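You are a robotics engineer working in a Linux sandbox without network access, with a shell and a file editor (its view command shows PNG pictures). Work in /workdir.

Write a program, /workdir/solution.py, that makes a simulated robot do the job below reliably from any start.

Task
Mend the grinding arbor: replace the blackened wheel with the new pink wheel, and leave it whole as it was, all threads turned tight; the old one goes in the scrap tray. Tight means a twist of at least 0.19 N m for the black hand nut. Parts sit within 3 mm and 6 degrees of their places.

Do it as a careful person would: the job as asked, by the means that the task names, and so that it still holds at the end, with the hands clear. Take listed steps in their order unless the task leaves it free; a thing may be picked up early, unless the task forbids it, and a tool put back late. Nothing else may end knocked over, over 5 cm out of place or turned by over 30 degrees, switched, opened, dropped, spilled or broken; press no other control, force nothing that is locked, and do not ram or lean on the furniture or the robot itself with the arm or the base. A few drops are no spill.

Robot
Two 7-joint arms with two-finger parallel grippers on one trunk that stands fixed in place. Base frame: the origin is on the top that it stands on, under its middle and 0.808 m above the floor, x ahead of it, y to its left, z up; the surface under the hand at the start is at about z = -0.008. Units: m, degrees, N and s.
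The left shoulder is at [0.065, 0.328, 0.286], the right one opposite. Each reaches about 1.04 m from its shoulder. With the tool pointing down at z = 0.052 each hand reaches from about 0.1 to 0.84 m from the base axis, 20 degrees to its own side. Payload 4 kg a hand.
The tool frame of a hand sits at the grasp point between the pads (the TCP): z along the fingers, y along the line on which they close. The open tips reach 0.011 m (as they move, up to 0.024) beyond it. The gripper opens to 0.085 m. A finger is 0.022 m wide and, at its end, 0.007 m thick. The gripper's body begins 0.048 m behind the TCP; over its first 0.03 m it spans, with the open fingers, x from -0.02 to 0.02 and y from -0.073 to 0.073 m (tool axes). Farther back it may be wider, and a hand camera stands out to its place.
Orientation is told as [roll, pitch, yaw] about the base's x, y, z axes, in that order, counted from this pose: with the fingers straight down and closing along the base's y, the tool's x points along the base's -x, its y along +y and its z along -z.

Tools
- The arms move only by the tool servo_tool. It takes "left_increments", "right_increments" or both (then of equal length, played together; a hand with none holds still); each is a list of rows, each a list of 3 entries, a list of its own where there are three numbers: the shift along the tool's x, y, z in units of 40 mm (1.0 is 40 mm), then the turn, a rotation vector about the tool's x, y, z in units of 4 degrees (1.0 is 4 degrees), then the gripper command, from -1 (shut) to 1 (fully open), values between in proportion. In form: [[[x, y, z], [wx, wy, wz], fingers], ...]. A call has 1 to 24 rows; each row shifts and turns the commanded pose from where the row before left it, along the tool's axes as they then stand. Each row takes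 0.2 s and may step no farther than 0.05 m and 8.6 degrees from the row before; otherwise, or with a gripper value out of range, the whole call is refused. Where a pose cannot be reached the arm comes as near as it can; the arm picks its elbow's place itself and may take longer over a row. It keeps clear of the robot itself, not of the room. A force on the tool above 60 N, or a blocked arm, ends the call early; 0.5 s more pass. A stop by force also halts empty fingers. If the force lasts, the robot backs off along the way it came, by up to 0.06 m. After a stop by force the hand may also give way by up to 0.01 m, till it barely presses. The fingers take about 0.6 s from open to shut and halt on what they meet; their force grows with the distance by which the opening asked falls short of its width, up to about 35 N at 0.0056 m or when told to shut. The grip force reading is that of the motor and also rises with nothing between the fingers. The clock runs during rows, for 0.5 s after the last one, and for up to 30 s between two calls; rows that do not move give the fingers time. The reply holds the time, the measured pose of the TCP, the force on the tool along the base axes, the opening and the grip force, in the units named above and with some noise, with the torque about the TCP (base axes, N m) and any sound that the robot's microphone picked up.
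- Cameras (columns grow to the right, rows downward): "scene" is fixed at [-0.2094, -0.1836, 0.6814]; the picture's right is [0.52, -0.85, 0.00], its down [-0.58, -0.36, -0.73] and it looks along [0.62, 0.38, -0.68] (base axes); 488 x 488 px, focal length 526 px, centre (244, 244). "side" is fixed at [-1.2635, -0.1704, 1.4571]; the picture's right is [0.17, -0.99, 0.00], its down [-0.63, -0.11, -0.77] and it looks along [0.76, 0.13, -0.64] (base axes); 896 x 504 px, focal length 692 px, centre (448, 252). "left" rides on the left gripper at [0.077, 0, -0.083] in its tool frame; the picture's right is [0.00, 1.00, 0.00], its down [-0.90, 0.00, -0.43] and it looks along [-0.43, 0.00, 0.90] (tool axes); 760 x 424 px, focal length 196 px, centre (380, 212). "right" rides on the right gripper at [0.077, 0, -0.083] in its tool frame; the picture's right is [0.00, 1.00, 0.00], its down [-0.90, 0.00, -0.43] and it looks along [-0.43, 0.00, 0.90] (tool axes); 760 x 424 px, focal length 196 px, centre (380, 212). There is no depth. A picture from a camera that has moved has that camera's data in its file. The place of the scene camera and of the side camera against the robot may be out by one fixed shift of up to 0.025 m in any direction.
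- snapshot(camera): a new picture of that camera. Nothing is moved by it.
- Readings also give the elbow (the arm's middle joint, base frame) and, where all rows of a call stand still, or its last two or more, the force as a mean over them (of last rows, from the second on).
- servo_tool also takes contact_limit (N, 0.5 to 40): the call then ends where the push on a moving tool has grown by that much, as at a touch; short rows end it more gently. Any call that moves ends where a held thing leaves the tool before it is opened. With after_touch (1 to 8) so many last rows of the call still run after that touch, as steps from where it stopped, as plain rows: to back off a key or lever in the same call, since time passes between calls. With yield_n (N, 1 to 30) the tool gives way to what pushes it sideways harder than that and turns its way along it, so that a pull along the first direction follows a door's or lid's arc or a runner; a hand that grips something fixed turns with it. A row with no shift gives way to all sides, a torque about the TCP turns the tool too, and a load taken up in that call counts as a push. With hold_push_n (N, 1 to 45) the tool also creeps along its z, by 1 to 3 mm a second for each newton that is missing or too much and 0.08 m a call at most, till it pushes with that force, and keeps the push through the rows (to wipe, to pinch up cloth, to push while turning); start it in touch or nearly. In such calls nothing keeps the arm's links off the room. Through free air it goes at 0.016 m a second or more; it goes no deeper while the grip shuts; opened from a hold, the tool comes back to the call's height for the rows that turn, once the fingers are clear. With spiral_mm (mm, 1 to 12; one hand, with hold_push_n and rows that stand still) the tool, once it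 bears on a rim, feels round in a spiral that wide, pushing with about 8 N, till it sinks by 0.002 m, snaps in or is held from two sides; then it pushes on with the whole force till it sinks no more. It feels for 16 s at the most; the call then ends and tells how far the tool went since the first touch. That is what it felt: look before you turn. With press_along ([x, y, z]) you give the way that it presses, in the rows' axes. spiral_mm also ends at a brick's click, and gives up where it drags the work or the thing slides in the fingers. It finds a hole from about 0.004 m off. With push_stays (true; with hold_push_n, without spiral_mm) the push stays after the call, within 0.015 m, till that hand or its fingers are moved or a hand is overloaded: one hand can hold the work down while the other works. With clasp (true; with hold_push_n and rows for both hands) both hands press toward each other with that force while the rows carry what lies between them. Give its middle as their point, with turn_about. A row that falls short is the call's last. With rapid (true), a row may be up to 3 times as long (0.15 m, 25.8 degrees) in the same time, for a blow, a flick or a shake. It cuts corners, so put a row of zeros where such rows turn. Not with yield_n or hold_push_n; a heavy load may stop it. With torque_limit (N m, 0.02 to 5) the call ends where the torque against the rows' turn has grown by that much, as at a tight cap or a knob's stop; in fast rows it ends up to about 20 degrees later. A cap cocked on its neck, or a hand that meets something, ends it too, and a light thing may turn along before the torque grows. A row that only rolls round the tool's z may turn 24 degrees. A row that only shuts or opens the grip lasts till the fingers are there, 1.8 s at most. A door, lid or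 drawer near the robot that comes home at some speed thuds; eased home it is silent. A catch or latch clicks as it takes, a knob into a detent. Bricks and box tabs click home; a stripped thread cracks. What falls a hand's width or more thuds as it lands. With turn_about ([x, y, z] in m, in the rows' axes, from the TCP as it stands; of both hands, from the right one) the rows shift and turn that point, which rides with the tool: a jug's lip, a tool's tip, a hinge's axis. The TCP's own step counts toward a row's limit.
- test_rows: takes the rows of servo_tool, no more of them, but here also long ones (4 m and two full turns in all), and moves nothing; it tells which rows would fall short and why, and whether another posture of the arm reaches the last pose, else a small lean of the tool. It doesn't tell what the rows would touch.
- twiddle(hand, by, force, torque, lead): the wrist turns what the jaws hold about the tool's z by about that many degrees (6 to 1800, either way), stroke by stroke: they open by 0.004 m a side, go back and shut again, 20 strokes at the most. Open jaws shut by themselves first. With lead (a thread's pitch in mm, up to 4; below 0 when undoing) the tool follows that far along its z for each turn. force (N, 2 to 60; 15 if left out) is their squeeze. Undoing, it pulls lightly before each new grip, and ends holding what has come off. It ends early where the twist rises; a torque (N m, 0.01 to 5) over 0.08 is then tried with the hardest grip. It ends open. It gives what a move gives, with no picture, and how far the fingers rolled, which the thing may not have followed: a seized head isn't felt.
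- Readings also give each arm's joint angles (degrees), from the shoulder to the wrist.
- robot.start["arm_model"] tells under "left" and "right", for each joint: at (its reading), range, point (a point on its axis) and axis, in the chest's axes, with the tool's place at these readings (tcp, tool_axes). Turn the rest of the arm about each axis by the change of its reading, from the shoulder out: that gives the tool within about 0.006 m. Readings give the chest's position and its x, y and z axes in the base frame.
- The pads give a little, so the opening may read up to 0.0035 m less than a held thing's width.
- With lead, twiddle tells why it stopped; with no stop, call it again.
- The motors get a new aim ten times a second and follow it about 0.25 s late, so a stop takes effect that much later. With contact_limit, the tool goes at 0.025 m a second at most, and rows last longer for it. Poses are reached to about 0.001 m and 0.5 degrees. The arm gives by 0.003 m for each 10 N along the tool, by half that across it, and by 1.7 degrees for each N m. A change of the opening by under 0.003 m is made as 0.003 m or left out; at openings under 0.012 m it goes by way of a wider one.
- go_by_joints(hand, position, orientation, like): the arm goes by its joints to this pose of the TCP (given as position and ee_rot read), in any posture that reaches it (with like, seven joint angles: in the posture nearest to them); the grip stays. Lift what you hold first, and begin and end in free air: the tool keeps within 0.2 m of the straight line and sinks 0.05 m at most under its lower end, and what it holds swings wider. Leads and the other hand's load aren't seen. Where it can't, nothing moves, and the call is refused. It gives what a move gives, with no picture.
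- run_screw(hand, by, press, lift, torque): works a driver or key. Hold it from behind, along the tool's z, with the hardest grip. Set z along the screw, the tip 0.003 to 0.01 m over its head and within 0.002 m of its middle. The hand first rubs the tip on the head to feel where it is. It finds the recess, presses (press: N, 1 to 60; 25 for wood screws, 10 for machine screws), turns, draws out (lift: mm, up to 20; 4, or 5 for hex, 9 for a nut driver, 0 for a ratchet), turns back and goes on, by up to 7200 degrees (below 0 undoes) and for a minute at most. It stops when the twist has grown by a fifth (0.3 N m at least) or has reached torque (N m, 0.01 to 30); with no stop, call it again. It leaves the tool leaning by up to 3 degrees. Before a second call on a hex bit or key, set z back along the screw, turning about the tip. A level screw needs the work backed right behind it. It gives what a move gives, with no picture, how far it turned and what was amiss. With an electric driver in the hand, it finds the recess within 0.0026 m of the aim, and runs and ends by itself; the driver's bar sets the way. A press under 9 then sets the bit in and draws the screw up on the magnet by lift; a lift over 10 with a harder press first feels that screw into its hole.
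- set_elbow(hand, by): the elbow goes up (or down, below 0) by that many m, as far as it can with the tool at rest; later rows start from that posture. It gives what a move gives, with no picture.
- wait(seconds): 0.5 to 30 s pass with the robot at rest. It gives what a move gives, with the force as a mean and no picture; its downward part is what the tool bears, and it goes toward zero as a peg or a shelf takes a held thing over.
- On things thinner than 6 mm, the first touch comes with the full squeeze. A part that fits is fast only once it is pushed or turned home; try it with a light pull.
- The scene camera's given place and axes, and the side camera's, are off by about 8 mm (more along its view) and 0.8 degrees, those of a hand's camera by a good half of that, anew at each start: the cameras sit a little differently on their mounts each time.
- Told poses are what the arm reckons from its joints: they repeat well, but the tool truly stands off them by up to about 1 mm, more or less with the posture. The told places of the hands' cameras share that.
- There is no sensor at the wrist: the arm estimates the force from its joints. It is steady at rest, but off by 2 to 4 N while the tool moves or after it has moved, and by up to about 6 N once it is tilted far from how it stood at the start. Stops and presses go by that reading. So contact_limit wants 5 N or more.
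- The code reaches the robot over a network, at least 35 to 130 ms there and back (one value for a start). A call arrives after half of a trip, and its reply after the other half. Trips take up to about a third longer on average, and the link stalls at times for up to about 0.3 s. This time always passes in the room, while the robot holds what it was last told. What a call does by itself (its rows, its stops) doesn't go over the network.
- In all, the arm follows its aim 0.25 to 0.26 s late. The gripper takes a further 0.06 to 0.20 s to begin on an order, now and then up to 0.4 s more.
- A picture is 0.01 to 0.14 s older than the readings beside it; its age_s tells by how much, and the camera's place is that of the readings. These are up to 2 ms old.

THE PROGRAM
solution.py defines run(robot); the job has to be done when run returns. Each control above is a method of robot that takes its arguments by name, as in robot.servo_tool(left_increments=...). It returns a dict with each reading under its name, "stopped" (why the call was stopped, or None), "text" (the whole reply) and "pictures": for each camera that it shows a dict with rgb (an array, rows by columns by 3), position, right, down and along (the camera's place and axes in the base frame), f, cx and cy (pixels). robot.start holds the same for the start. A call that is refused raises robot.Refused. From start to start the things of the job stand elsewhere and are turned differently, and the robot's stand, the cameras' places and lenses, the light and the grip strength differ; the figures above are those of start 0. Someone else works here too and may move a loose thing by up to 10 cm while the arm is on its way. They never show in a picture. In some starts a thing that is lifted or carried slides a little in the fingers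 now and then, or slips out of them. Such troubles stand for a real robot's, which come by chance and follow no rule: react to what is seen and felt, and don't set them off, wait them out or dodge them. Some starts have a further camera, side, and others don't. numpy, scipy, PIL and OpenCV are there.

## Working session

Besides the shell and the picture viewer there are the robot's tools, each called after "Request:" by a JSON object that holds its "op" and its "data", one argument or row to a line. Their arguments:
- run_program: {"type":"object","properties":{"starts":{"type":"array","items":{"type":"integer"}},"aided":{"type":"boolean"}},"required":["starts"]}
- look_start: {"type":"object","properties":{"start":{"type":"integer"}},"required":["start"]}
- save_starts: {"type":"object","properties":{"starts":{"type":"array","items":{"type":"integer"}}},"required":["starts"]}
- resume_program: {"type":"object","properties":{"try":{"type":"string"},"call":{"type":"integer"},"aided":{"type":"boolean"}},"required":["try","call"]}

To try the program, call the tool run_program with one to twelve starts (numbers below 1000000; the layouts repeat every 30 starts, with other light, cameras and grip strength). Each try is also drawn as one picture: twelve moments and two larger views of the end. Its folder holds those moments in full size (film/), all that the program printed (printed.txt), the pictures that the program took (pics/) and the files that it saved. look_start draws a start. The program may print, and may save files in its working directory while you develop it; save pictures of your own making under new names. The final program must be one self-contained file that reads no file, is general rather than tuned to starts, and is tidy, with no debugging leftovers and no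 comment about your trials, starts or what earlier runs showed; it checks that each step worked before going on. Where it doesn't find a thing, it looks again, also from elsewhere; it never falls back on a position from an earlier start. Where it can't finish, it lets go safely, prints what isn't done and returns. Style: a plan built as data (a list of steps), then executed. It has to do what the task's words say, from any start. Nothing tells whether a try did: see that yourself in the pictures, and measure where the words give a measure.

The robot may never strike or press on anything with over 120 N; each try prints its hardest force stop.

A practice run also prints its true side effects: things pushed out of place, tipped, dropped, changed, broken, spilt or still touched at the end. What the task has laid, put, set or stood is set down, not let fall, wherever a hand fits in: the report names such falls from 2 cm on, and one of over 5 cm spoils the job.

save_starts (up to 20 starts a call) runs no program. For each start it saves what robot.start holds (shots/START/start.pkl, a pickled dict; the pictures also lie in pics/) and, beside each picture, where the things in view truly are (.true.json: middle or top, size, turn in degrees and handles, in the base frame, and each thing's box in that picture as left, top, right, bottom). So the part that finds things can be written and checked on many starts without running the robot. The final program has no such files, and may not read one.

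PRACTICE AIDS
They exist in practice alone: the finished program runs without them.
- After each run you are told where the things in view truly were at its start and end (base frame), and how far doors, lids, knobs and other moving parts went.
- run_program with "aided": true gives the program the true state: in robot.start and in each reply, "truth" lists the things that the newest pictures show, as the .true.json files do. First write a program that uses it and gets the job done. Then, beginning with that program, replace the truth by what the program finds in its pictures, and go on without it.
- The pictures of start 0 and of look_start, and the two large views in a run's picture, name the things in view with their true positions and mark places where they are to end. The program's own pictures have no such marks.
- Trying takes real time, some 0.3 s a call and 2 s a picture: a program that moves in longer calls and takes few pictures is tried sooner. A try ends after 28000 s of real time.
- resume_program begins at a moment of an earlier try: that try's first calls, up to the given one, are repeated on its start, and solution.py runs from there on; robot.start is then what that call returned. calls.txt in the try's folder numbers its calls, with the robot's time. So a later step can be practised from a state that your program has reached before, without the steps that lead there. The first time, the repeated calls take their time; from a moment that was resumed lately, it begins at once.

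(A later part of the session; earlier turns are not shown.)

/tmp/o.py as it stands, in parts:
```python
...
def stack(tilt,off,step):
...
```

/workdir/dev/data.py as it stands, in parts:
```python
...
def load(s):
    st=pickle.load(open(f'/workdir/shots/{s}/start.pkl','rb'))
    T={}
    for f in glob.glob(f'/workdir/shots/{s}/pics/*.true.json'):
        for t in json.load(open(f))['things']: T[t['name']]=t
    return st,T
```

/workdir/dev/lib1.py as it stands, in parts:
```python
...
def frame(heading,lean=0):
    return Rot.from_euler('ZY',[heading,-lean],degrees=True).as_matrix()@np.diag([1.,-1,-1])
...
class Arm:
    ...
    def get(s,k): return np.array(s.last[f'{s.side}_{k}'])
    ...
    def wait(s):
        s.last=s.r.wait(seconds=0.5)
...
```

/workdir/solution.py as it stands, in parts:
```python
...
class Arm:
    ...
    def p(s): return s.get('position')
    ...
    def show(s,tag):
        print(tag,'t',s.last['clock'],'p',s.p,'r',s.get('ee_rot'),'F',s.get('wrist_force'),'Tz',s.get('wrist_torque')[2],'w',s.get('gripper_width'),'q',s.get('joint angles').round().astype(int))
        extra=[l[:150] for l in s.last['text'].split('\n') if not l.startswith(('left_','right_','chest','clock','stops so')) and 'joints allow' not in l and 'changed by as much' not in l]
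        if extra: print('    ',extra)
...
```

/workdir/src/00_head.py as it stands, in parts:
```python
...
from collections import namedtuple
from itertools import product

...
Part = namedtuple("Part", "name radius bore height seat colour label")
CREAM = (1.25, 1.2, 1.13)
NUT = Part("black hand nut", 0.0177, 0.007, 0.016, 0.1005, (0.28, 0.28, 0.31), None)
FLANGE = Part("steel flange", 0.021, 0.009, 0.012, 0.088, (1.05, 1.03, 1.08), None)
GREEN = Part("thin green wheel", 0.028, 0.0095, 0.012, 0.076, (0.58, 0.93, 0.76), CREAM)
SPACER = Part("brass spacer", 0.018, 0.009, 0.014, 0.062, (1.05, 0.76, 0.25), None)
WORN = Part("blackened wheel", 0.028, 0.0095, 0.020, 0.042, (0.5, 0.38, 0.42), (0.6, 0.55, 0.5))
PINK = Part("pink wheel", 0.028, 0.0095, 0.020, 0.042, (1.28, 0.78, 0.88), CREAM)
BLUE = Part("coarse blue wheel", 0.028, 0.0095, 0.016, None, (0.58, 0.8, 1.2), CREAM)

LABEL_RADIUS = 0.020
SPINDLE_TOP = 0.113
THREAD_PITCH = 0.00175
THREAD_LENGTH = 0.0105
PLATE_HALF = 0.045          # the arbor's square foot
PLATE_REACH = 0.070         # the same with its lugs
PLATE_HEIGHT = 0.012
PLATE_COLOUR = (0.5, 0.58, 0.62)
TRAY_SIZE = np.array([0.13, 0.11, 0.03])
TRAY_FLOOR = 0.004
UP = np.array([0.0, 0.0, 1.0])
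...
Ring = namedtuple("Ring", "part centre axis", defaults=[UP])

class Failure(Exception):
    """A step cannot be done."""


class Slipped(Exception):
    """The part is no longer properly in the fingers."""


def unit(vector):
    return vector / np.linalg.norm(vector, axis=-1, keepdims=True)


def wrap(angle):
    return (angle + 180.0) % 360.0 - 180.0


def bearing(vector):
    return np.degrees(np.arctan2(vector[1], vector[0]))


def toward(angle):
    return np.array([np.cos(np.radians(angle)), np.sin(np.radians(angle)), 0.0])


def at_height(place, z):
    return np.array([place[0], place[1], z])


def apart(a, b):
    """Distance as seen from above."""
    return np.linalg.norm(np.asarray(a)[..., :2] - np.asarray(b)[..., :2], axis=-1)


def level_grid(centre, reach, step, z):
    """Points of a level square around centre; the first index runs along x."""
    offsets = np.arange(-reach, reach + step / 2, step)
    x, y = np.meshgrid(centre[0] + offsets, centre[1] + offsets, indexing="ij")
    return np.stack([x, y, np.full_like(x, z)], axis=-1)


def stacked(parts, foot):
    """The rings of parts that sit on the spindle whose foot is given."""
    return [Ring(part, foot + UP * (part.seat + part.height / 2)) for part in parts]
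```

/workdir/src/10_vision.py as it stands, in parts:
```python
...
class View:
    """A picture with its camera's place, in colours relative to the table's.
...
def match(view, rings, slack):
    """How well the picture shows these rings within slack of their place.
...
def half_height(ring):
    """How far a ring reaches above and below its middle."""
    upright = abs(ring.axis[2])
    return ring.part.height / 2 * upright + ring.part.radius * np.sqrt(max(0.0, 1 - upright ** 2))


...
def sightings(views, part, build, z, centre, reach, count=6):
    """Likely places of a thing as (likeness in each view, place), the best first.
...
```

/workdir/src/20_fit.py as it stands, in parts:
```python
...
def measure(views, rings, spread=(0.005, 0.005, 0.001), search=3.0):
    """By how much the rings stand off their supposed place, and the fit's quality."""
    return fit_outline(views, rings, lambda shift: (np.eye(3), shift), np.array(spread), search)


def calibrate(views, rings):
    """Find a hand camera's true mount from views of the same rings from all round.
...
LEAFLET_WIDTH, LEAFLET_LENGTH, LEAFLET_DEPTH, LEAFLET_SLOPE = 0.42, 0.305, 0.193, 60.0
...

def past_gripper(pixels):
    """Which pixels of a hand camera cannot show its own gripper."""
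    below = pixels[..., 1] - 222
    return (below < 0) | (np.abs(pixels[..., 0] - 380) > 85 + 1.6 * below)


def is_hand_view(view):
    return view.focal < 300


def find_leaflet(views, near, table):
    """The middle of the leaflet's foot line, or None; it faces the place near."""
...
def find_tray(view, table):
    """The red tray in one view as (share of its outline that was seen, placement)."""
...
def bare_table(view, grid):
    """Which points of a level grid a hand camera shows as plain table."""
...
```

```bash
cd /workdir && python - <<'E'
import re
s=open('src/00_head.py').read()
s=s.replace('''BLUE = Part("coarse blue wheel", 0.028, 0.0095, 0.016, None, (0.58, 0.8, 1.2), CREAM)
''','''BLUE = Part("coarse blue wheel", 0.028, 0.0095, 0.016, None, (0.58, 0.8, 1.2), CREAM)
PLATE = Part("arbor's foot", 0.051, 0.0, 0.012, 0.0, (0.5, 0.58, 0.62), None)
''')
s=s.replace('''PLATE_HALF = 0.045          # the arbor's square foot
PLATE_REACH = 0.070         # the same with its lugs
PLATE_HEIGHT = 0.012
PLATE_COLOUR = (0.5, 0.58, 0.62)
''','')
s=s.replace('''class Failure(Exception):
    """A step cannot be done."""


class Slipped(Exception):
    """The part is no longer properly in the fingers."""
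''','''class Setback(Exception):
    """A step did not work out this time."""
''')
open('src/00_head.py','w').write(s)
E
cat > src/30_arm.py <<'E'

# ---------------------------------------------------------------------------
# The arms
# ---------------------------------------------------------------------------

UPPER_ARM, FOREARM, HAND_LENGTH = 0.4208, 0.3143, 0.31
FULL_OPENING = 0.085
CAMERA_OFFSET = 0.077
SHIFT_UNIT, TURN_UNIT, MAX_ROWS = 0.04, 4.0, 24

# A pose of the tool: heading is the side on which its camera stands, and the
# fingers point down, leaning toward that side by lean.
Pose = namedtuple("Pose", "place heading lean")


def tool_axes(heading, lean):
    ahead, cos, sin = toward(heading), np.cos(np.radians(lean)), np.sin(np.radians(lean))
    return np.column_stack([ahead * cos + UP * sin, toward(heading - 90), ahead * sin - UP * cos])


def posed(target, anchor, heading, lean):
    """The pose that brings anchor, a point in the tool's frame, to target."""
    return Pose(target - tool_axes(heading, lean) @ anchor, heading, lean)


def raised(pose, by):
    return pose._replace(place=pose.place + by * UP)


def fingertip(opening):
    """How far the fingertips reach beyond the TCP."""
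    return np.sqrt(0.05715 ** 2 - (opening / 2 - 0.0049) ** 2) - 0.0325


def grasp_pose(ring, heading, lean):
    """The pose that takes a ring across its middle, as low down as the fingertips may go."""
    sin, cos = abs(np.sin(np.radians(lean))), np.cos(np.radians(lean))
    above = max(0.002 + 0.008 * cos + 0.011 * sin - half_height(ring), 0.0)
    anchor = UP * (fingertip(2 * ring.part.radius) - 0.008)
    return posed(ring.centre + above * UP, anchor, heading, lean)


class Hand:
    """One arm with its gripper and its camera."""

    def __init__(self, robot, side):
        self.robot, self.side = robot, side
        self.sign = 1 if side == "right" else -1
        self.shoulder = np.array([0.06, -0.33 * self.sign, 0.286])
        self.reply = robot.start
        self.opening = FULL_OPENING     # as last asked
        self.mount = None               # the camera's correction, once it is known
        self.load = None                # the held Ring, in the tool's frame
        self.parked = False

    # -- readings

    def reading(self, name):
        return np.asarray(self.reply[f"{self.side}_{name}"], float)

    @property
    def axes(self):
        turn = Rotation.from_euler("xyz", self.reading("ee_rot"), degrees=True)
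        return turn.as_matrix() @ np.diag([-1.0, 1.0, -1.0])

    @property
    def pose(self):
        """The present pose, with its heading wound as far as the wrist is."""
        axes = self.axes
        lean = np.degrees(np.arctan2(axes[2, 0], -axes[2, 2]))
        pose = Pose(self.reading("position"), bearing(axes[:, 1]) + 90, lean)
        return self.wound(pose, self.sign * self.reading("joint angles")[6])

    @property
    def carried(self):
        """The held ring in the base frame."""
        part, centre, axis = self.load
        return Ring(part, self.reading("position") + self.axes @ centre, self.axes @ axis)

    # -- what the arm can do

    def wrist(self, pose):
        return pose.place - HAND_LENGTH * tool_axes(pose.heading, pose.lean)[:, 2]

    def outward(self, pose):
        """The heading at which the wrist's last joint is in the middle of its range."""
        return bearing(self.wrist(pose) - self.shoulder)

    def wound(self, pose, twist=0.0):
        """The same pose, its heading within half a turn of this twist of the wrist."""
        middle = self.outward(pose) + twist
        return pose._replace(heading=middle + wrap(pose.heading - middle))

    def elbow(self, wrist):
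        span = np.linalg.norm(wrist - self.shoulder)
        out = (wrist - self.shoulder) / span
        along = min((span ** 2 + UPPER_ARM ** 2 - FOREARM ** 2) / (2 * span), UPPER_ARM)
        return self.shoulder + along * out + np.sqrt(UPPER_ARM ** 2 - along ** 2) * unit(UP - out[2] * out)

    def strain(self, pose):
        """How near the arm comes to its limits: 0 is at ease, over 1 is out of reach."""
        wrist = self.wrist(pose)
        span = np.linalg.norm(wrist - self.shoulder)
        straight = unit(wrist - self.elbow(wrist)) @ unit(pose.place - wrist)
        return max(abs(span - 0.495) / 0.228, 0.2 / apart(wrist, self.shoulder),
                   np.degrees(np.arccos(np.clip(straight, -1, 1))) / 112,
                   abs(pose.heading - self.outward(pose)) / 168)

    def body(self, pose, opening, load):
        """Spheres that cover the arm, the hand and its load: rows of x, y, z and radius."""
        half, tip = opening / 2, fingertip(opening)
        paired = np.array([(0, half + 0.005, tip - 0.011, 0.012), (0, half + 0.008, tip - 0.03, 0.014),
                           (0, half + 0.018, tip - 0.05, 0.018), (0, 0.045, -0.075, 0.03),
                           (0.055, 0.025, -0.155, 0.028)])
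        spheres = [paired, paired * [1, -1, 1, 1], [(0, 0, -z, 0.047) for z in (0.11, 0.16, 0.21, 0.26)],
                   [(0.083, 0, -0.097, 0.03), (-0.035, 0, -0.095, 0.03)]]
        if load is not None:
            thick = load.part.height / 2
            across = np.cross(load.axis, [0.0, 1.0, 0.0])
            for x, y, _ in map(toward, range(0, 360, 45)):
                rim = load.centre + (x * across + y * np.array([0, 1, 0])) * (load.part.radius - thick)
                spheres.append([(*rim, thick)])
        spheres = np.concatenate(spheres)
        spheres[:, :3] = pose.place + spheres[:, :3] @ tool_axes(pose.heading, pose.lean).T
        wrist = self.wrist(pose)
        elbow = self.elbow(wrist)
        links = np.concatenate([np.linspace(wrist, elbow, 4), np.linspace(elbow, self.shoulder, 5)[1:3]])
        return np.concatenate([spheres, np.column_stack([links, np.full(len(links), 0.06)])])

    def sweep(self, start, end, arc=0.0, step=0.035):
        """Poses from start to end, straight (arc 0) or round the shoulder (arc 1)."""
        radii = [apart(pose.place, self.shoulder) for pose in (start, end)]
        angles = [bearing(pose.place - self.shoulder) for pose in (start, end)]
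        length = np.linalg.norm(end.place - start.place) * (1 + 0.2 * arc)
        turn = np.hypot(end.heading - start.heading, end.lean - start.lean)
        count = max(1, int(np.ceil(max(length / step, turn / 7.8))))
        poses = []
        for share in np.arange(1, count + 1) / count:
            mix = np.array([1 - share, share])
            straight = mix @ [start.place, end.place]
            curved = at_height(self.shoulder + (mix @ radii) * toward(mix @ angles), straight[2])
            poses.append(Pose(straight + arc * (curved - straight),
                              mix @ [start.heading, end.heading], mix @ [start.lean, end.lean]))
        return poses

    def can_follow(self, poses):
        every = int(np.ceil(len(poses) / MAX_ROWS))
        rows = self.rows(poses[::-every][::-1])
        return not self.robot.test_rows(**{f"{self.side}_increments": rows}).get(
            f"{self.side} hand would fall short")

    # -- moving

    def row(self, shift=np.zeros(3), turn=np.zeros(3)):
        return [(shift / SHIFT_UNIT).tolist(), (turn / TURN_UNIT).tolist(),
                float(2 * self.opening / FULL_OPENING - 1)]

    def rows(self, poses):
        place, axes, rows = self.reading("position"), self.axes, []
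        for pose in poses:
            after = tool_axes(pose.heading, pose.lean)
            turn = Rotation.from_matrix(axes.T @ after).as_rotvec(degrees=True)
            rows.append(self.row(axes.T @ (pose.place - place), turn))
            place, axes = pose.place, after
        return rows

    def play(self, rows, **options):
        """Play rows; tells whether they ran to their end without a stop."""
        for first in range(0, len(rows), MAX_ROWS):
            self.reply = self.robot.servo_tool(
                **{f"{self.side}_increments": rows[first:first + MAX_ROWS]}, **options)
            self.feel_load()
            if self.reply["stopped"]:
                return False
        return True

    def feel_load(self):
        if self.load is None:
            return
        part = self.load.part
        if "left the tool" in str(self.reply["stopped"]) or self.reading("gripper_width") < 1.4 * part.radius:
            raise Slip(self.carried)

    def follow(self, poses):
        """Move through free air."""
        if not self.play(self.rows(poses)) or np.linalg.norm(self.pose.place - poses[-1].place) > 0.02:
            raise Setback(f"the {self.side} hand did not get where it was sent")

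    def move(self, pose, step=0.035):
        self.follow(self.sweep(self.pose, self.wound(pose), step=step))

    def probe(self, pose, force, step=0.004):
        """Move gently toward a pose; tells whether something stopped the hand."""
        rows = self.rows(self.sweep(self.pose, self.wound(pose), step=step))
        return not self.play(rows, contact_limit=force)

    def roll(self, heading, **options):
        """Turn an upright hand on the spot; tells whether it got there without a stop."""
        turn = self.pose.heading - heading
        count = int(abs(turn) // 22) + 1
        return self.play([self.row(turn=UP * turn / count)] * count, **options)

    def set_jaws(self, opening):
        self.opening = min(opening, FULL_OPENING)
        if opening > 0:
            self.load = None
        self.play([self.row()])

    def shut_on(self, ring):
        """Shut the fingers; tells whether they hold something as wide as this ring."""
        self.set_jaws(0.0)
        return abs(self.reading("gripper_width") - 2 * ring.part.radius) < 0.0035

    def take_up(self, ring, pose):
        """Note that the ring, which the fingers centre between them, was grasped at pose."""
        axes = tool_axes(pose.heading, pose.lean)
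        centre, axis = axes.T @ (ring.centre - pose.place), axes.T @ ring.axis
        self.load = Ring(ring.part, centre * [1, 0, 1], unit(axis * [1, 0, 1]))

    def rest(self):
        self.reply = self.robot.wait(seconds=0.5)
        self.feel_load()

    def tidy_elbow(self):
        """Turning the wrist swings the elbow out; bring it back on top."""
        if abs(self.reading("joint angles")[2]) > 35:
            self.reply = self.robot.set_elbow(hand=self.side, by=0.3)
            self.feel_load()

    def unfold(self, pose):
        """Go to an upright pose high over the bench, in the arm's plain posture."""
        out = self.outward(pose)
        like = [self.sign * out, 5, 0, 90, 0, 85, self.sign * wrap(pose.heading - out)]
        self.reply = self.robot.go_by_joints(
            hand=self.side, position=pose.place.tolist(),
            orientation=[0.0, 0.0, float(wrap(pose.heading - 180))], like=[float(a) for a in like])

    def look(self):
        self.rest()
        picture = self.robot.snapshot(camera=self.side)["pictures"][self.side]
        return View(picture) if self.mount is None else View(picture, self.mount)

E
cat > src/40_bench.py <<'E'

# ---------------------------------------------------------------------------
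# What is where, and how to get round it
# ---------------------------------------------------------------------------

# The robot's own upright parts as (x, y, radius, top).
ROBOT_POSTS = [(0.0, 0.0, 0.06, 0.12), (-0.02, 0.0, 0.035, 1.0),
               (0.06, 0.33, 0.06, 0.34), (0.06, -0.33, 0.06, 0.34)]
HEADINGS = range(0, 360, 15)


class Bench:
    """What is known of the things on the bench."""

    def __init__(self):
        self.table = 0.0
        self.foot = None                # of the spindle, at the table's level
        self.stack = [WORN, SPACER, GREEN, FLANGE, NUT]
        self.loose = {}                 # Part -> Ring
        self.tray = self.leaflet = None

    def distance(self, points, ignore=None):
        """From each point to the nearest thing, leaving out the part ignore."""
        posts = ROBOT_POSTS + [(*self.foot[:2], PLATE.radius, self.table + 0.016)]
        if ignore not in self.stack:
            posts.append((*self.foot[:2], 0.029, self.table + 0.12))
        posts += [(*ring.centre[:2], part.radius, ring.centre[2] + half_height(ring))
                  for part, ring in self.loose.items() if part is not ignore]
        posts = np.array(posts)
        outside = [np.stack([apart(points[:, None], posts) - posts[:, 2], points[:, 2:] - posts[:, 3]], -1)]

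        local = np.abs(in_frame(self.tray, points))
        wall = np.abs(np.max(local[:, :2] - TRAY_SIZE[:2] / 2, axis=1) + 0.002) - 0.002
        outside.append(np.column_stack([wall, local[:, 2] - TRAY_SIZE[2]])[:, None])

        if self.leaflet is not None:
            across, back, up = in_frame(self.leaflet, points).T
            slope = np.radians(LEAFLET_SLOPE)
            wedge = np.max([up * np.cos(slope) - back * np.sin(slope), back - LEAFLET_DEPTH,
                            up - LEAFLET_LENGTH * np.sin(slope)], axis=0)
            outside.append(np.column_stack([abs(across) - LEAFLET_WIDTH / 2, wedge])[:, None] - 0.012)
        return np.linalg.norm(np.maximum(np.concatenate(outside, axis=1), 0), axis=-1).min(axis=1)

    def clearance(self, hand, pose, opening=None, ignore=None):
        """The room round the hand: as it is now, or empty with the given opening."""
        spheres = (hand.body(pose, hand.reading("gripper_width"), hand.load) if opening is None
                   else hand.body(pose, opening, None))
        return np.min(self.distance(spheres[:, :3], ignore) - spheres[:, 3])

    def effort(self, hand, pose, opening=None, ignore=None):
        """How awkward a pose is; infinite where it cannot be taken."""
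        strain = hand.strain(hand.wound(pose))
        room = self.clearance(hand, pose, opening, ignore) if strain < 1 else 0.0
        return strain ** 6 + 0.01 / room if room > 0.001 else np.inf

    def routes(self, hand, goal):
        """Clear ways to a pose, the lowest first."""
        start, goal = hand.pose, hand.wound(goal)
        ends = [(pose.place, self.clearance(hand, pose)) for pose in (start, goal)]
        limit = max(1.0, hand.strain(start))

        def passable(pose):
            needed = min(room - 0.003 + 0.12 * apart(pose.place, place) for place, room in ends)
            return hand.strain(pose) <= limit and self.clearance(hand, pose) > min(needed, 0.02)

        heights = np.arange(min(start.place[2], goal.place[2]), 0.46, 0.025)
        for z, arc, turn in product(heights, (0.0, 1.0), ("on the way", "first", "last")):
            over_start, over_goal = (raised(pose, max(z - pose.place[2], 0.0)) for pose in (start, goal))
            turning = {"on the way": [], "first": [over_start._replace(heading=goal.heading)],
                       "last": [over_goal._replace(heading=start.heading)]}[turn]
            corners = [start, over_start, *turning, over_goal, goal]
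            path = [pose for a, b in zip(corners, corners[1:]) for pose in hand.sweep(a, b, arc) + [b]]
            if all(map(passable, path)):
                yield path

E
python - <<'E'
s=open('/workdir/src/00_head.py').read()
s=s.replace('''    """A step did not work out this time."""
''','''    """A step did not work out this time."""


class Slip(Setback):
    """A ring has left the fingers."""

    def __init__(self, ring):
        super().__init__(f"the {ring.part.name} slipped out of the fingers")
        self.ring = ring
''')
open('/workdir/src/00_head.py','w').write(s)
s=open('/workdir/src/20_fit.py').read()
s=s.replace('''def past_gripper(pixels):''','''def in_frame(placement, points):
    """Points as (along, across, up) of a placed thing."""
    axes = np.column_stack([toward(placement.yaw), toward(placement.yaw + 90), UP])
    return (points - placement.place) @ axes


def past_gripper(pixels):''')
open('/workdir/src/20_fit.py','w').write(s)
E
cat > dev/t_small.py <<'E'
import sys,time,pickle,glob; sys.path.insert(0,'/workdir/dev')
for f in ['00_head','10_vision','20_fit']: exec(open(f'/workdir/src/{f}.py').read())
np.set_printoptions(suppress=True,linewidth=200,precision=2)
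L=lambda r,n: pickle.load(open(f'/workdir/runs/{r}/{n}.pkl','rb'))
D=[L('006_start0',f'cal{i}') for i in range(6)]
c=np.array([t['centre'] for t in D[1]['truth'] if 'green' in t['name']][0])-[0,0,0.082]
m,sh,q=calibrate([View(d['pic']) for d in D],stacked([GREEN,FLANGE,NUT],c)); foot=c+sh
for n,part in [('nut',NUT),('flange',FLANGE),('green',GREEN),('spacer',SPACER),('blackened',WORN),('pink',PINK)]:
    for k in [f'table_{n}','bare0','bare1']:
        d=L('006_start0',k); v=View(d['pic'],m)
        t=[t['centre'] for t in d['truth'] if n in t['name']]
        if not t: continue
        t=np.array(t[0])
        f=sightings([v],part,lambda p:[Ring(part,p)],t[2],t,0.3)
        print(n,k,round(v.eye[2],2),[(round(float(l[0]),2),int(apart(p,t)*1000),round(float(measure([v],[Ring(part,p)])[1]),2)) for l,p in f])
E
python dev/t_small.py
```

```text
nut table_nut 0.15 [(0.95, 1, 0.66), (0.54, 69, 0.19), (0.54, 92, 0.34)]
nut bare0 0.25 [(0.64, 2, 0.42), (0.52, 205, 0.28)]
nut bare1 0.2 [(0.58, 188, 0.2)]
flange table_flange 0.15 [(0.76, 1, 0.54)]
flange bare0 0.25 [(0.78, 0, 0.49), (0.58, 135, 0.75)]
flange bare1 0.2 [(0.78, 1, 0.61)]
green table_green 0.15 [(0.89, 1, 1.0)]
green bare0 0.25 [(0.84, 1, 1.0)]
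green bare1 0.2 [(0.61, 1, 0.9)]
spacer table_spacer 0.15 [(0.93, 1, 0.86)]
spacer bare0 0.25 [(0.82, 0, 0.8)]
spacer bare1 0.2 [(0.87, 0, 0.89)]
blackened table_blackened 0.15 []
blackened bare0 0.25 [(0.5, 194, 0.26)]
blackened bare1 0.2 [(0.5, 189, 0.28)]
pink table_pink 0.15 [(0.9, 1, 1.0)]
pink bare0 0.25 [(0.87, 0, 1.0)]
pink bare1 0.2 [(0.87, 1, 1.0)]
```

```bash
cd /workdir && cat > src/50_job.py <<'E'

# ---------------------------------------------------------------------------
# The job
# ---------------------------------------------------------------------------

TIGHT = 0.25                # N m, with a margin over the twist that is asked for
STROKE = 240                # of the wrist on the nut
ATTEMPTS = 6                # for each step
LOOKOUT_HEIGHT = 0.42
# Where the left hand looks over the bench from, as (x, y, heading); the right one mirrors it.
LOOKOUTS = [(0.36, 0.20, -90), (0.38, 0.33, 90), (0.52, 0.18, 0), (0.30, 0.18, -150)]

# A way to hold things: with which hand, leaning by how much.
Stance = namedtuple("Stance", "hand lean")


class Job:
    def __init__(self, robot):
        self.robot = robot
        self.bench = Bench()
        self.hands = [Hand(robot, "right"), Hand(robot, "left")]
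        self.hand = None            # the one that works on the arbor
        self.overviews = []         # hand pictures that show where the table is bare

    @property
    def upright(self):
        return Stance(self.hand, 0)

    # -- getting about

    def stances(self):
        """All ways to hold things, the handiest first."""
        other = next(hand for hand in self.hands if hand is not self.hand)
        return [Stance(hand, lean) for hand in (self.hand, other) for lean in (0, 15, -15, 30, 45, 55)]

    def effort(self, stance, ring):
        """How awkward it is to take or leave a ring at its place."""
        return min(self.bench.effort(stance.hand, grasp_pose(ring, heading, stance.lean),
                                     2 * ring.part.radius + 0.012, ring.part) for heading in HEADINGS)

    def stance_for(self, ring):
        efforts = [self.effort(stance, ring) + 0.1 * rank + (rank > 0) + (stance.hand is not self.hand)
                   for rank, stance in enumerate(self.stances())]
        if not np.isfinite(min(efforts)):
            raise Setback(f"no hand reaches the place of the {ring.part.name}")
        return self.stances()[int(np.argmin(efforts))]

    def go(self, hand, poses, lift=0.0, opening=None, ignore=None):
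        """Bring the hand to lift above the easiest of these poses, and return that pose."""
        for other in self.hands:
            if other is not hand and not other.parked:
                self.park(other)
        hand.parked = False
        return self.travel(hand, poses, lift, opening, ignore)

    def travel(self, hand, poses, lift=0.0, opening=None, ignore=None):
        poses, heading = [hand.wound(pose) for pose in poses], hand.pose.heading
        efforts = [self.bench.effort(hand, pose, opening, ignore) + abs(pose.heading - heading) / 600
                   + (hand.strain(raised(pose, lift)) >= 1) * 1e6 for pose in poses]
        for pose in [poses[k] for k in np.argsort(efforts)[:8] if efforts[k] < 1e6]:
            for path in islice(self.bench.routes(hand, raised(pose, lift)), 0, 8, 3):
                if hand.can_follow(path + [pose]):
                    hand.follow(path)
                    hand.tidy_elbow()
                    return pose
        raise Setback(f"the {hand.side} hand finds no way to its place")

    def park(self, hand):
        """Swing an idle hand out to its side, though not toward the wall behind the leaflet."""
        for swing in (70, 35, 0):
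            heading = -hand.sign * swing
            place = at_height(hand.shoulder + 0.33 * toward(heading), LOOKOUT_HEIGHT)
            if self.bench.leaflet is not None and in_frame(self.bench.leaflet, place)[1] < LEAFLET_DEPTH:
                break
        self.travel(hand, [Pose(place, heading + turn, 0) for turn in (0, 45, -45)])
        hand.parked = True

    def look_down(self, stance, place, depth, headings=HEADINGS):
        """A picture from straight over a place that is about depth beyond the TCP."""
        self.go(stance.hand, [posed(place, [CAMERA_OFFSET, 0, depth + more], heading, stance.lean)
                              for more in (0, 0.04, 0.1) for heading in headings])
        return stance.hand.look()

    # -- finding things

    def overview(self, number):
        """Pictures of the whole bench, with the hands at one of their lookouts."""
        x, y, heading = LOOKOUTS[number]
        views = []
        for hand in self.hands:
            pose = hand.pose
            hand.play(hand.rows(hand.sweep(pose, raised(pose, LOOKOUT_HEIGHT - pose.place[2]))))
        for hand in sorted(self.hands, key=lambda hand: -hand.sign * hand.pose.place[1]):
            hand.unfold(Pose(np.array([x, -hand.sign * y, LOOKOUT_HEIGHT]), -hand.sign * heading, 0))
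            hand.parked = False
        views = [hand.look() for hand in self.hands]
        for camera in sorted(set(self.robot.start["pictures"]) - {"left", "right"}):
            views.append(View(self.robot.snapshot(camera=camera)["pictures"][camera]))
        return views

    def chart(self, views):
        """Note where these pictures show the things; returns the names of those not seen."""
        bench, missing = self.bench, []

        def best(part, build, z):
            found = sightings(views, part, build, bench.table + z, (0.52, 0.05), 0.6)
            return found[0][1] if found and max(found[0][0]) > 0.62 else None

        if self.hand is None:
            place = best(GREEN, lambda p: stacked([PLATE] + bench.stack, at_height(p, bench.table)), 0.08)
            if place is None:
                return ["arbor"]
            bench.foot = at_height(place, bench.table)
        for part in (PINK, BLUE):
            place = best(part, lambda p, part=part: [Ring(part, p)], part.height / 2)
            if place is None:
                missing.append(part.name)
            else:
                bench.loose[part] = Ring(part, place)
        share, tray = max((find_tray(view, bench.table) for view in views), key=lambda found: found[0])
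        if share > 0.3:
            bench.tray = tray
        bench.leaflet = find_leaflet(views[-8:], bench.foot, bench.table) or bench.leaflet
        return missing + [name for name in ("tray", "leaflet") if getattr(bench, name) is None]

    def calibrate_on(self, stance, rings, touch=False):
        """Look at some rings from all round, to learn how the hand's camera sits.

        With touch, their height is felt as well.  Returns how far they stand off
        their supposed place, and the pictures.
        """
        hand, top = stance.hand, rings[-1].centre + UP * rings[-1].part.height / 2
        out, views = bearing(top - hand.shoulder), []
        for twist, offset, depth in [(-120, 0, 0.13), (-120, 1, 0.05), (-60, 0, 0.05), (0, 1, 0.05),
                                     (60, 0, 0.05), (120, 1, 0.05), (120, 0, 0.13)]:
            poses = [posed(top, [offset * CAMERA_OFFSET, 0, depth], out + twist + more, stance.lean)
                     for more in (-10, 10)]
            with suppress(Setback):
                self.go(hand, poses)
                views.append(hand.look())
        if len(views) < 3:
            raise Setback(f"the {hand.side} hand cannot look at the {rings[-1].part.name} from all round")
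        mount, shift, quality = calibrate(views, rings)
        if touch and quality > 0.3:
            shift[2] = self.feel_height(hand, top + shift) - top[2]
            mount, more, quality = calibrate(views, [r._replace(centre=r.centre + shift) for r in rings])
            shift += more
        if quality < 0.4:
            raise Setback(f"the {rings[-1].part.name} is not clear enough in the {hand.side} camera")
        hand.mount = mount
        return shift, views

    def feel_height(self, hand, place):
        """Touch a surface with the shut fingers, and return its height."""
        tip = fingertip(0.0)
        pose = self.go(hand, [posed(place + 0.025 * UP, UP * tip, heading, 0) for heading in HEADINGS])
        hand.set_jaws(0.0)
        hand.move(raised(pose, -0.005))
        touched = hand.probe(raised(pose, -0.05), 6, step=0.0019)
        hand.rest()
        height = hand.pose.place[2] - tip
        hand.move(pose)
        hand.set_jaws(FULL_OPENING)
        if not touched:
            raise Setback("the fingers felt nothing where the nut should be")
        return height

    def recognise(self, views, part, near, reach):
        """The ring of a loose part as these pictures show it, or None."""
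        z = self.bench.table + part.height / 2
        for likeness, place in sightings(views, part, lambda p: [Ring(part, p)], z, near, reach):
            if max(likeness) > 0.6 and self.bench.distance(place[None], part)[0] > 0.005:
                return Ring(part, place)
        return None

    def locate(self, part):
        """Find a loose part and measure it from close by; returns its ring and a stance for it."""
        bench, misses = self.bench, 0
        for _ in range(12):
            guess = bench.loose[part]
            stance = self.stance_for(guess)
            if misses < 2:
                views = [self.look_down(stance, guess.centre, (0.05, 0.22)[misses])]
            else:
                views = self.overview((misses - 2) % len(LOOKOUTS))
            ring = self.recognise(views, part, guess.centre, (0.15, 0.35, 0.8)[min(misses, 2)])
            if ring is None:
                misses += 1
                continue
            bench.loose[part] = ring
            if misses == 0 and apart(ring.centre, guess.centre) < 0.02:
                if stance.hand.mount is None:
                    shift = self.calibrate_on(stance, [ring])[0]
                else:
                    shift = measure(views, [ring])[0]
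                bench.loose[part] = ring._replace(centre=ring.centre + shift * [1, 1, 0])
                return bench.loose[part], stance
            misses = 0
        raise Setback(f"the {part.name} is nowhere to be seen")

    def locate_tray(self, stance):
        """Look at the tray from above, again until it is where it was thought to be."""
        bench, depth = self.bench, 0.19
        for _ in range(5):
            share, tray = find_tray(self.look_down(stance, bench.tray.place, depth), bench.table)
            if share < 0.25:
                depth = 0.3
                continue
            moved, bench.tray = apart(tray.place, bench.tray.place), tray
            if moved < 0.015:
                return
        raise Setback("the scrap tray is not to be seen")

    def rise_on_spindle(self, view, part, rises):
        """By how much a part stands over its seat, or None if the picture doesn't show it there."""
        below = stacked([p for p in self.bench.stack if p is not part], self.bench.foot)
        rings = [stacked([part], self.bench.foot + rise * UP) for rise in rises]
        best = int(np.argmax([match(view, below[-2:] + ring, 0.0)[0] for ring in rings]))
        shift, quality = measure([view], rings[best], (0.0003, 0.0003, 0.003))
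        return rises[best] + shift[2] if quality > 0.3 else None

    # -- taking and leaving

    def take(self, part, stance):
        """Get a part into the hand, level, wherever it is now."""
        for _ in range(5):
            holder = next((hand for hand in self.hands if hand.load is not None), None)
            if holder is None:
                holder = self.lift_off(part) if part in self.bench.stack else self.pick_up(part)
            if holder is stance.hand and abs(level_lean(holder.load) - stance.lean) < 2:
                return
            self.lay_aside(holder, stance)
        raise Setback(f"the {part.name} cannot be taken the right way")

    def pick_up(self, part):
        ring, (hand, lean) = self.locate(part)
        opening, lift = 2 * part.radius + 0.018, 2 * half_height(ring) + 0.012
        hand.set_jaws(opening)
        pose = self.go(hand, [grasp_pose(ring, heading, lean) for heading in HEADINGS], lift, opening, part)
        if match(hand.look(), [ring], 0.003)[0] < 0.3:
            raise Setback(f"the {part.name} is no longer where it was")
        hand.move(raised(pose, lift - 0.008))
        if hand.probe(raised(pose, 0.005), 8) or hand.probe(pose, 8, step=0.002) and hand.pose.place[2] > pose.place[2] + 0.003:
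            raise Setback(f"the fingers met something beside the {part.name}")
        hand.rest()
        grasp = hand.pose
        if not hand.shut_on(ring):
            raise Setback(f"the fingers missed the {part.name}")
        hand.take_up(self.bench.loose.pop(part), grasp)
        hand.move(raised(pose, 0.03), step=0.01)
        return hand

    def spindle_pose(self, part, rise, twist):
        """The pose that grasps a part on the spindle."""
        ring, = stacked([part], self.bench.foot + rise * UP)
        return grasp_pose(ring, bearing(ring.centre - self.hand.shoulder) + twist, 0)

    def reach_round(self, part, rise, twist):
        """Bring the open fingers round a part on the spindle."""
        hand, pose = self.hand, self.spindle_pose(part, rise, twist)
        lift = SPINDLE_TOP + 0.025 - part.seat - rise
        hand.set_jaws(2 * part.radius + 0.012)
        self.go(hand, [pose], lift, ignore=part)
        hand.move(raised(pose, lift - 0.01))
        if hand.probe(raised(pose, 0.004), 10):
            raise Setback(f"the fingers met something beside the {part.name}")
        hand.move(pose)

    def lift_off(self, part):
        hand = self.hand
        if part is NUT:
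            self.unscrew()
        else:
            self.reach_round(part, 0.0, 0)
            ring, grasp = stacked([part], self.bench.foot)[0], hand.pose
            if not hand.shut_on(ring):
                raise Setback(f"the fingers missed the {part.name}")
            hand.take_up(ring, grasp)
        self.bench.stack.remove(part)
        self.draw_up()
        return hand

    def held_at(self, level):
        """The pose that holds the load on the spindle's axis, its underside level over the table."""
        part, centre, _ = self.hand.load
        return posed(self.bench.foot + UP * (level + part.height / 2), centre, self.hand.pose.heading, 0)

    def held_level(self):
        ring = self.hand.carried
        return ring.centre[2] - ring.part.height / 2 - self.bench.table

    def draw_up(self):
        """Draw the load off the spindle, turning it a little where it sticks."""
        hand = self.hand
        for turn in (15, -30, 30, -30, 30):
            if not hand.probe(self.held_at(SPINDLE_TOP + 0.022), 14):
                return
            hand.roll(hand.pose.heading + turn)
        raise Setback(f"the {hand.load.part.name} sticks on the spindle")

    def free_spot(self, part, stances):
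        """A ring on bare table near the arbor, with room round it, that suits all these stances."""
        bench = self.bench
        spots = level_grid(bench.foot, 0.3, 0.02, bench.table).reshape(-1, 3)
        patches = spots[:, None] + level_grid((0, 0), 0.03, 0.015, 0.0).reshape(-1, 3)
        bare = np.mean(np.any([bare_table(view, patches) for view in self.overviews], axis=0), axis=1) > 0.95
        room, away = bench.distance(spots, part), apart(spots, bench.foot)
        cost = (away + 4 * np.maximum(0.08 - room, 0) + 0.3 * ~bare
                + 2 * np.maximum(abs(apart(spots, self.hand.shoulder) - 0.48) - 0.12, 0))
        for k in np.argsort(cost):
            ring = Ring(part, spots[k] + UP * part.height / 2)
            if (room[k] > part.radius + 0.02 and (bare[k] or away[k] < 0.2)
                    and all(self.effort(stance, ring) < 1.2 for stance in stances)):
                return ring
        raise Setback(f"there is no room on the table for the {part.name}")

    def lay_aside(self, hand, next_stance):
        stance = Stance(hand, level_lean(hand.load))
        self.set_down(hand, self.free_spot(hand.load.part, [stance, next_stance]))

    def set_down(self, hand, ring):
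        """Lower the load till it rests where ring is, and let go of it."""
        part, opening = ring.part, 2 * ring.part.radius + 0.01
        poses = [posed(ring.centre, hand.load.centre, heading, level_lean(hand.load)) for heading in HEADINGS]
        pose = self.go(hand, poses, 0.045, opening)
        hand.move(raised(pose, 0.038))
        if not hand.probe(raised(pose, -0.012), 6, step=0.0025) or hand.pose.place[2] > pose.place[2] + 0.012:
            hand.move(raised(pose, 0.06), step=0.01)
            raise Setback(f"the {part.name} found no proper rest")
        self.bench.loose[part] = ring._replace(centre=at_height(hand.carried.centre, ring.centre[2]))
        hand.set_jaws(opening)
        hand.move(raised(hand.pose, 0.045), step=0.015)

    # -- the nut

    def nut_rise(self, expected):
        """How far the nut, which stands between the open fingers, is over its seat."""
        rise = self.rise_on_spindle(self.hand.look(), NUT, np.arange(0, THREAD_LENGTH + 0.002, 0.001))
        return expected if rise is None else rise

    def regrip_nut(self, rise, twist):
        """Turn the open fingers back and shut them on the nut; returns its rise."""
        hand, pose = self.hand, self.spindle_pose(NUT, rise, twist)
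        hand.set_jaws(2 * NUT.radius + 0.012)
        hand.roll(pose.heading)
        hand.tidy_elbow()
        hand.move(pose)
        rise = self.nut_rise(rise)
        if not hand.shut_on(Ring(NUT, None)):
            raise Setback("the fingers missed the nut")
        return rise

    def nut_is_free(self):
        """Pull lightly at the held nut."""
        return not self.hand.probe(raised(self.hand.pose, 0.007), 8, step=0.001)

    def unscrew(self):
        hand, rise = self.hand, 0.0
        self.reach_round(NUT, 0.004, -STROKE / 2)
        for _ in range(20):
            rise = self.regrip_nut(rise, -STROKE / 2)
            ring, grasp = stacked([NUT], self.bench.foot + rise * UP)[0], hand.pose
            hand.roll(grasp.heading + STROKE)
            rise = min(rise + THREAD_PITCH * STROKE / 360, THREAD_LENGTH)
            if rise > THREAD_LENGTH - 0.003 and self.nut_is_free():
                hand.take_up(ring, grasp)
                return
        raise Setback("the nut does not come off")

    def nut_twist(self):
        """The twist that the nut bears, read against that with the fingers open."""
        hand = self.hand
        hand.roll(hand.pose.heading - 6)
        hand.rest()
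        loaded = hand.reading("wrist_torque")[2]
        hand.set_jaws(2 * NUT.radius + 0.012)
        hand.rest()
        return abs(loaded - hand.reading("wrist_torque")[2])

    # -- putting on

    def present(self, part, twist):
        """Hold a part centred just over the spindle's tip; tells whether it still sits as grasped."""
        hand = self.hand
        self.take(part, self.upright)
        heading = self.spindle_pose(part, 0.0, twist).heading
        self.go(hand, [self.held_at(SPINDLE_TOP + 0.03)._replace(heading=heading)])
        for gap in (0.02, 0.012):
            hand.move(self.held_at(SPINDLE_TOP + gap), step=0.004)
        hand.look()
        hand.move(self.held_at(SPINDLE_TOP + 0.005), step=0.004)
        return True

    def slide_down(self, part):
        """Lower the load along the spindle; tells whether it reached its seat."""
        hand = self.hand
        if hand.probe(self.held_at(SPINDLE_TOP - 0.009), 8, step=0.002):
            return False
        for turn in (15, -30, 30, -30):
            hand.probe(self.held_at(part.seat - 0.006), 10, step=0.0025)
            if self.held_level() < part.seat + 0.002:
                return True
            hand.roll(hand.pose.heading + turn, hold_push_n=8)
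        return False

    # -- the steps

    def survey(self, _):
        """Find the things on the bench and choose the hand for the arbor."""
        bench, views = self.bench, []
        for number in range(len(LOOKOUTS)):
            views += self.overview(number)
            missing = self.chart(views)
            if not missing:
                break
        if set(missing) - {BLUE.name, "leaflet"}:
            raise Setback("not found: " + ", ".join(missing))
        self.overviews = [view for view in views if is_hand_view(view)]

        def awkwardness(hand):
            nut = stacked([NUT], bench.foot + 0.03 * UP)[0]
            others = [bench.loose[PINK], self.scrap_place()]
            return (3 * self.effort(Stance(hand, 0), nut)
                    + sum(min(self.effort(Stance(hand, 0), ring), 1.5) for ring in others))

        self.hand = min(self.hands, key=awkwardness)

    def gauge(self, _):
        """Measure where the spindle stands, by sight and touch."""
        bench = self.bench
        shift, views = self.calibrate_on(self.upright, stacked([GREEN, FLANGE, NUT], bench.foot), touch=True)
        bench.foot = bench.foot + shift
        bench.table = bench.foot[2]
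        self.overviews += [views[0], views[-1]]
        self.chart(self.overviews)

    def take_off(self, part):
        self.take(part, self.upright)
        self.lay_aside(self.hand, self.upright)

    def scrap_place(self):
        return Ring(WORN, self.bench.tray.place + UP * (TRAY_FLOOR + WORN.height / 2))

    def scrap(self, part):
        stance = self.stance_for(self.scrap_place())
        self.take(part, stance)
        self.locate_tray(stance)
        self.set_down(stance.hand, self.scrap_place())
        self.locate_tray(stance)
        inside = np.abs(in_frame(self.bench.tray, self.bench.loose[part].centre)) < TRAY_SIZE / 2
        if not all(inside[:2]):
            raise Setback(f"the {part.name} is not in the tray")

    def put_on(self, part):
        hand = self.hand
        if not (self.present(part, 0) and self.slide_down(part)):
            self.draw_up()
            self.lay_aside(hand, self.upright)
            raise Setback(f"the {part.name} did not go on and needs a new grasp")
        hand.set_jaws(2 * part.radius + 0.012)
        self.bench.stack.append(part)
        hand.move(raised(hand.pose, SPINDLE_TOP + 0.025 - part.seat), step=0.015)
        rise = self.rise_on_spindle(hand.look(), part, np.arange(0, SPINDLE_TOP - part.seat, 0.002))
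        if rise is None or rise > 0.003:
            print(f"the {part.name} is not on its seat")

    def start_nut(self, part):
        hand = self.hand
        if self.present(part, 150):
            hand.probe(self.held_at(part.seat), 6, step=0.001)
            hand.roll(hand.pose.heading - 300, hold_push_n=5)
            if not self.nut_is_free():
                hand.set_jaws(2 * part.radius + 0.012)
                self.bench.stack.append(part)
                return
        self.draw_up()
        self.lay_aside(hand, self.upright)
        raise Setback("the nut did not take the thread and needs a new grasp")

    def tighten(self, part):
        hand, rise = self.hand, THREAD_LENGTH - 0.002
        if apart(hand.pose.place, self.bench.foot) > 0.005:
            self.reach_round(part, 0.004, STROKE / 2)
        for _ in range(20):
            rise = self.regrip_nut(rise, STROKE / 2)
            hand.roll(hand.pose.heading - STROKE, torque_limit=0.5)
            rise = max(rise - THREAD_PITCH * STROKE / 360, 0.0)
            if rise < 0.002 and self.nut_twist() > TIGHT:
                return
        raise Setback("the nut does not come tight")

    def stand_clear(self, _):
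        hand = self.hand
        hand.move(raised(hand.pose, 0.05), step=0.01)
        self.park(hand)

    # -- carrying out the plan

    def recover(self, setback):
        """Get the hands free after a setback, and note where a dropped part fell."""
        if isinstance(setback, Slip):
            part, centre, _ = setback.ring
            self.bench.loose[part] = Ring(part, at_height(centre, self.bench.table + part.height / 2))
        for hand in self.hands:
            if hand.parked:
                continue
            if isinstance(setback, Slip) or hand.load is None:
                hand.set_jaws(FULL_OPENING)
            hand.probe(raised(hand.pose, 0.04), 15)

    def carry_out(self, step):
        """Do one step, starting it afresh after a setback; tells whether it got done."""
        for _ in range(ATTEMPTS):
            try:
                step.action(self, step.part)
                return True
            except (Setback, self.robot.Refused) as setback:
                print(f"While trying to {step.words}: {setback}.")
                with suppress(Setback, self.robot.Refused):
                    self.recover(setback)
        return False

    def give_up(self):
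        """Set down whatever is held and get the hands out of the way."""
        for hand in self.hands:
            with suppress(Setback, self.robot.Refused):
                if hand.load is not None:
                    self.lay_aside(hand, Stance(hand, level_lean(hand.load)))


Step = namedtuple("Step", "action part words")

PLAN = [
    Step(Job.survey, None, "find the things on the bench"),
    Step(Job.gauge, None, "measure the arbor"),
    Step(Job.take_off, NUT, "unscrew the hand nut"),
    Step(Job.take_off, FLANGE, "take off the flange"),
    Step(Job.take_off, GREEN, "take off the green wheel"),
    Step(Job.take_off, SPACER, "take off the spacer"),
    Step(Job.scrap, WORN, "put the blackened wheel in the scrap tray"),
    Step(Job.put_on, PINK, "put on the pink wheel"),
    Step(Job.put_on, SPACER, "put the spacer back"),
    Step(Job.put_on, GREEN, "put the green wheel back"),
    Step(Job.put_on, FLANGE, "put the flange back"),
    Step(Job.start_nut, NUT, "start the hand nut on its thread"),
    Step(Job.tighten, NUT, "turn the hand nut tight"),
    Step(Job.stand_clear, None, "take the hands away"),
]


def run(robot):
    job = Job(robot)
    for number, step in enumerate(PLAN):
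        if not job.carry_out(step):
            job.give_up()
            print("Not done: " + "; ".join(step.words for step in PLAN[number:]) + ".")
            return
    print("The arbor is mended and the blackened wheel is in the scrap tray.")
E
python - <<'E'
s=open('/workdir/src/00_head.py').read()
s=s.replace("from itertools import product","from contextlib import suppress\nfrom itertools import islice, product")
open('/workdir/src/00_head.py','w').write(s)
s=open('/workdir/src/30_arm.py').read()
s=s.replace('''class Hand:''','''def level_lean(load):
    """The lean at which a held ring lies level, or as nearly so as the hand may lean."""
    return float(np.clip(-np.degrees(np.arctan(load.axis[0] / load.axis[2])), -20, 55))


class Hand:''')
open('/workdir/src/30_arm.py','w').write(s)
E
cat > dev/debug.py <<'E'


# ===== development wrapper =====
import pickle, sys, time, traceback
np.set_printoptions(suppress=True, linewidth=220, precision=1)
_log = open('log.txt', 'w'); _J = []; _n = [0]; _clock = [0]
def LOG(*a): print(*a, file=_log, flush=True)
def _callers():
    names = [f.name for f in traceback.extract_stack() if not f.name.startswith(('_', '<'))]
    names = names[names.index('carry_out') + 1:] if 'carry_out' in names else names[-4:]
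    return '/'.join(n for n in names if n not in ('play', 'call', 'take', 'travel'))
class _Robot:
    def __init__(s, r): s.r = r; s.start = r.start; s.Refused = r.Refused
    def __getattr__(s, name):
        def call(**k):
            rep = getattr(s.r, name)(**k); _n[0] += 1
            job = _J[0]; b = job.bench
            if name == 'snapshot':
                cam = k['camera']; h = next((h for h in job.hands if h.side == cam), None)
                T = {t['name']: (t.get('centre', t.get('top')), t.get('tilt'), t.get('yaw')) for t in rep.get('truth') or []}
                meta = dict(n=_n[0], cam=cam, where=_callers(), truth=T, foot=b.foot, table=b.table, stack=[p.name for p in b.stack],
                            loose={p.name: (r.centre, r.axis) for p, r in b.loose.items()}, tray=b.tray and tuple(b.tray), leaflet=b.leaflet and tuple(b.leaflet))
                if h: meta.update(mount=h.mount, pose=tuple(h.pose), axes=h.axes, width=float(h.reading('gripper_width')), load=h.load and (h.load.part.name, h.load.centre, h.load.axis))
                pickle.dump(meta, open('meta.pkl', 'ab'))
                LOG(_n[0], 'SNAP', cam, _callers())
            elif name == 'test_rows':
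                if 'fall short' in rep['text']: LOG(_n[0], 'TEST', rep['text'][:300].replace('\n', ' | '))
            else:
                side = k.get('hand') or next((x for x in ('left', 'right') if x + '_increments' in k), None) or _clock[0]
                _clock[0] = side
                g = lambda key: np.asarray(rep[f'{side}_{key}'], float)
                rel = (g('position') - (b.foot if b.foot is not None else 0)) * 1000
                extra = [l[:160] for l in rep['text'].split('\n') if l and not l.startswith(('left_', 'right_', 'chest', 'clock', 'stops so')) and 'joints allow' not in l]
                extra = [('TOUCH' if 'changed by as much' in l else l) for l in extra]
                LOG(_n[0], f"{rep['clock']:.0f}s", side[0], _callers(), rel, g('ee_rot'), 'F', g('wrist_force'), f"Tz {g('wrist_torque')[2]:.2f} w {g('gripper_width')*1000:.1f} g {g('grasp_force'):.0f}", g('joint angles').round().astype(int), *extra)
            return rep
        return call
def _spy(owner, name, show=lambda r: r):
    f = owner[name] if isinstance(owner, dict) else getattr(owner, name)
    def _w(*a, **k):
        r = f(*a, **k); LOG('   >', name, show(r)); return r
    owner.__setitem__(name, _w) if isinstance(owner, dict) else setattr(owner, name, _w)
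_spy(globals(), 'calibrate', lambda r: (r[0][:3] * 1000, np.degrees(r[0][3:]), r[1] * 1000, round(r[2], 2)))
_spy(globals(), 'measure', lambda r: (r[0] * 1000, round(r[1], 2)))
_spy(globals(), 'find_tray', lambda r: (round(r[0], 2), r[1] and (r[1][0] * 1000, round(r[1][1]))))
_spy(globals(), 'sightings', lambda r: [((l * 100).astype(int), p * 1000) for l, p in r[:3]])
_spy(Job, 'rise_on_spindle', lambda r: r and round(r * 1000, 2))
_spy(Job, 'nut_twist'); _spy(Job, 'chart')
_spy(Job, 'stance_for', lambda r: (r.hand.side, r.lean))
_init = Job.__init__
def _i(s, robot): _J.append(s); _init(s, robot)
Job.__init__ = _i
_co = Job.carry_out
def _c(s, step): LOG('=====', step.words); return _co(s, step)
Job.carry_out = _c
_rec = Job.recover
def _r(s, e): LOG('!!!!! SETBACK', e); return _rec(s, e)
Job.recover = _r
_run = run
def run(robot):
    t = time.time(); c = time.process_time()
    try: _run(_Robot(robot))
    except Exception: print(traceback.format_exc()[-900:])
    print(f'calls {_n[0]} real {time.time() - t:.0f}s cpu {time.process_time() - c:.0f}s')
E
cat > build.sh <<'E'
#!/bin/bash
# build.sh [dev] : concatenate the sources into solution.py
cd /workdir; cat src/[0-9]*.py > solution.py; cp solution.py dev/sol.py
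if [ "$1" = dev ]; then cat dev/debug.py >> solution.py; fi
if [ -n "$2" ]; then cat $2 >> solution.py; fi
python -m py_compile solution.py && wc -l solution.py
E
chmod +x build.sh; ./build.sh dev
```

```text
1477 solution.py
```

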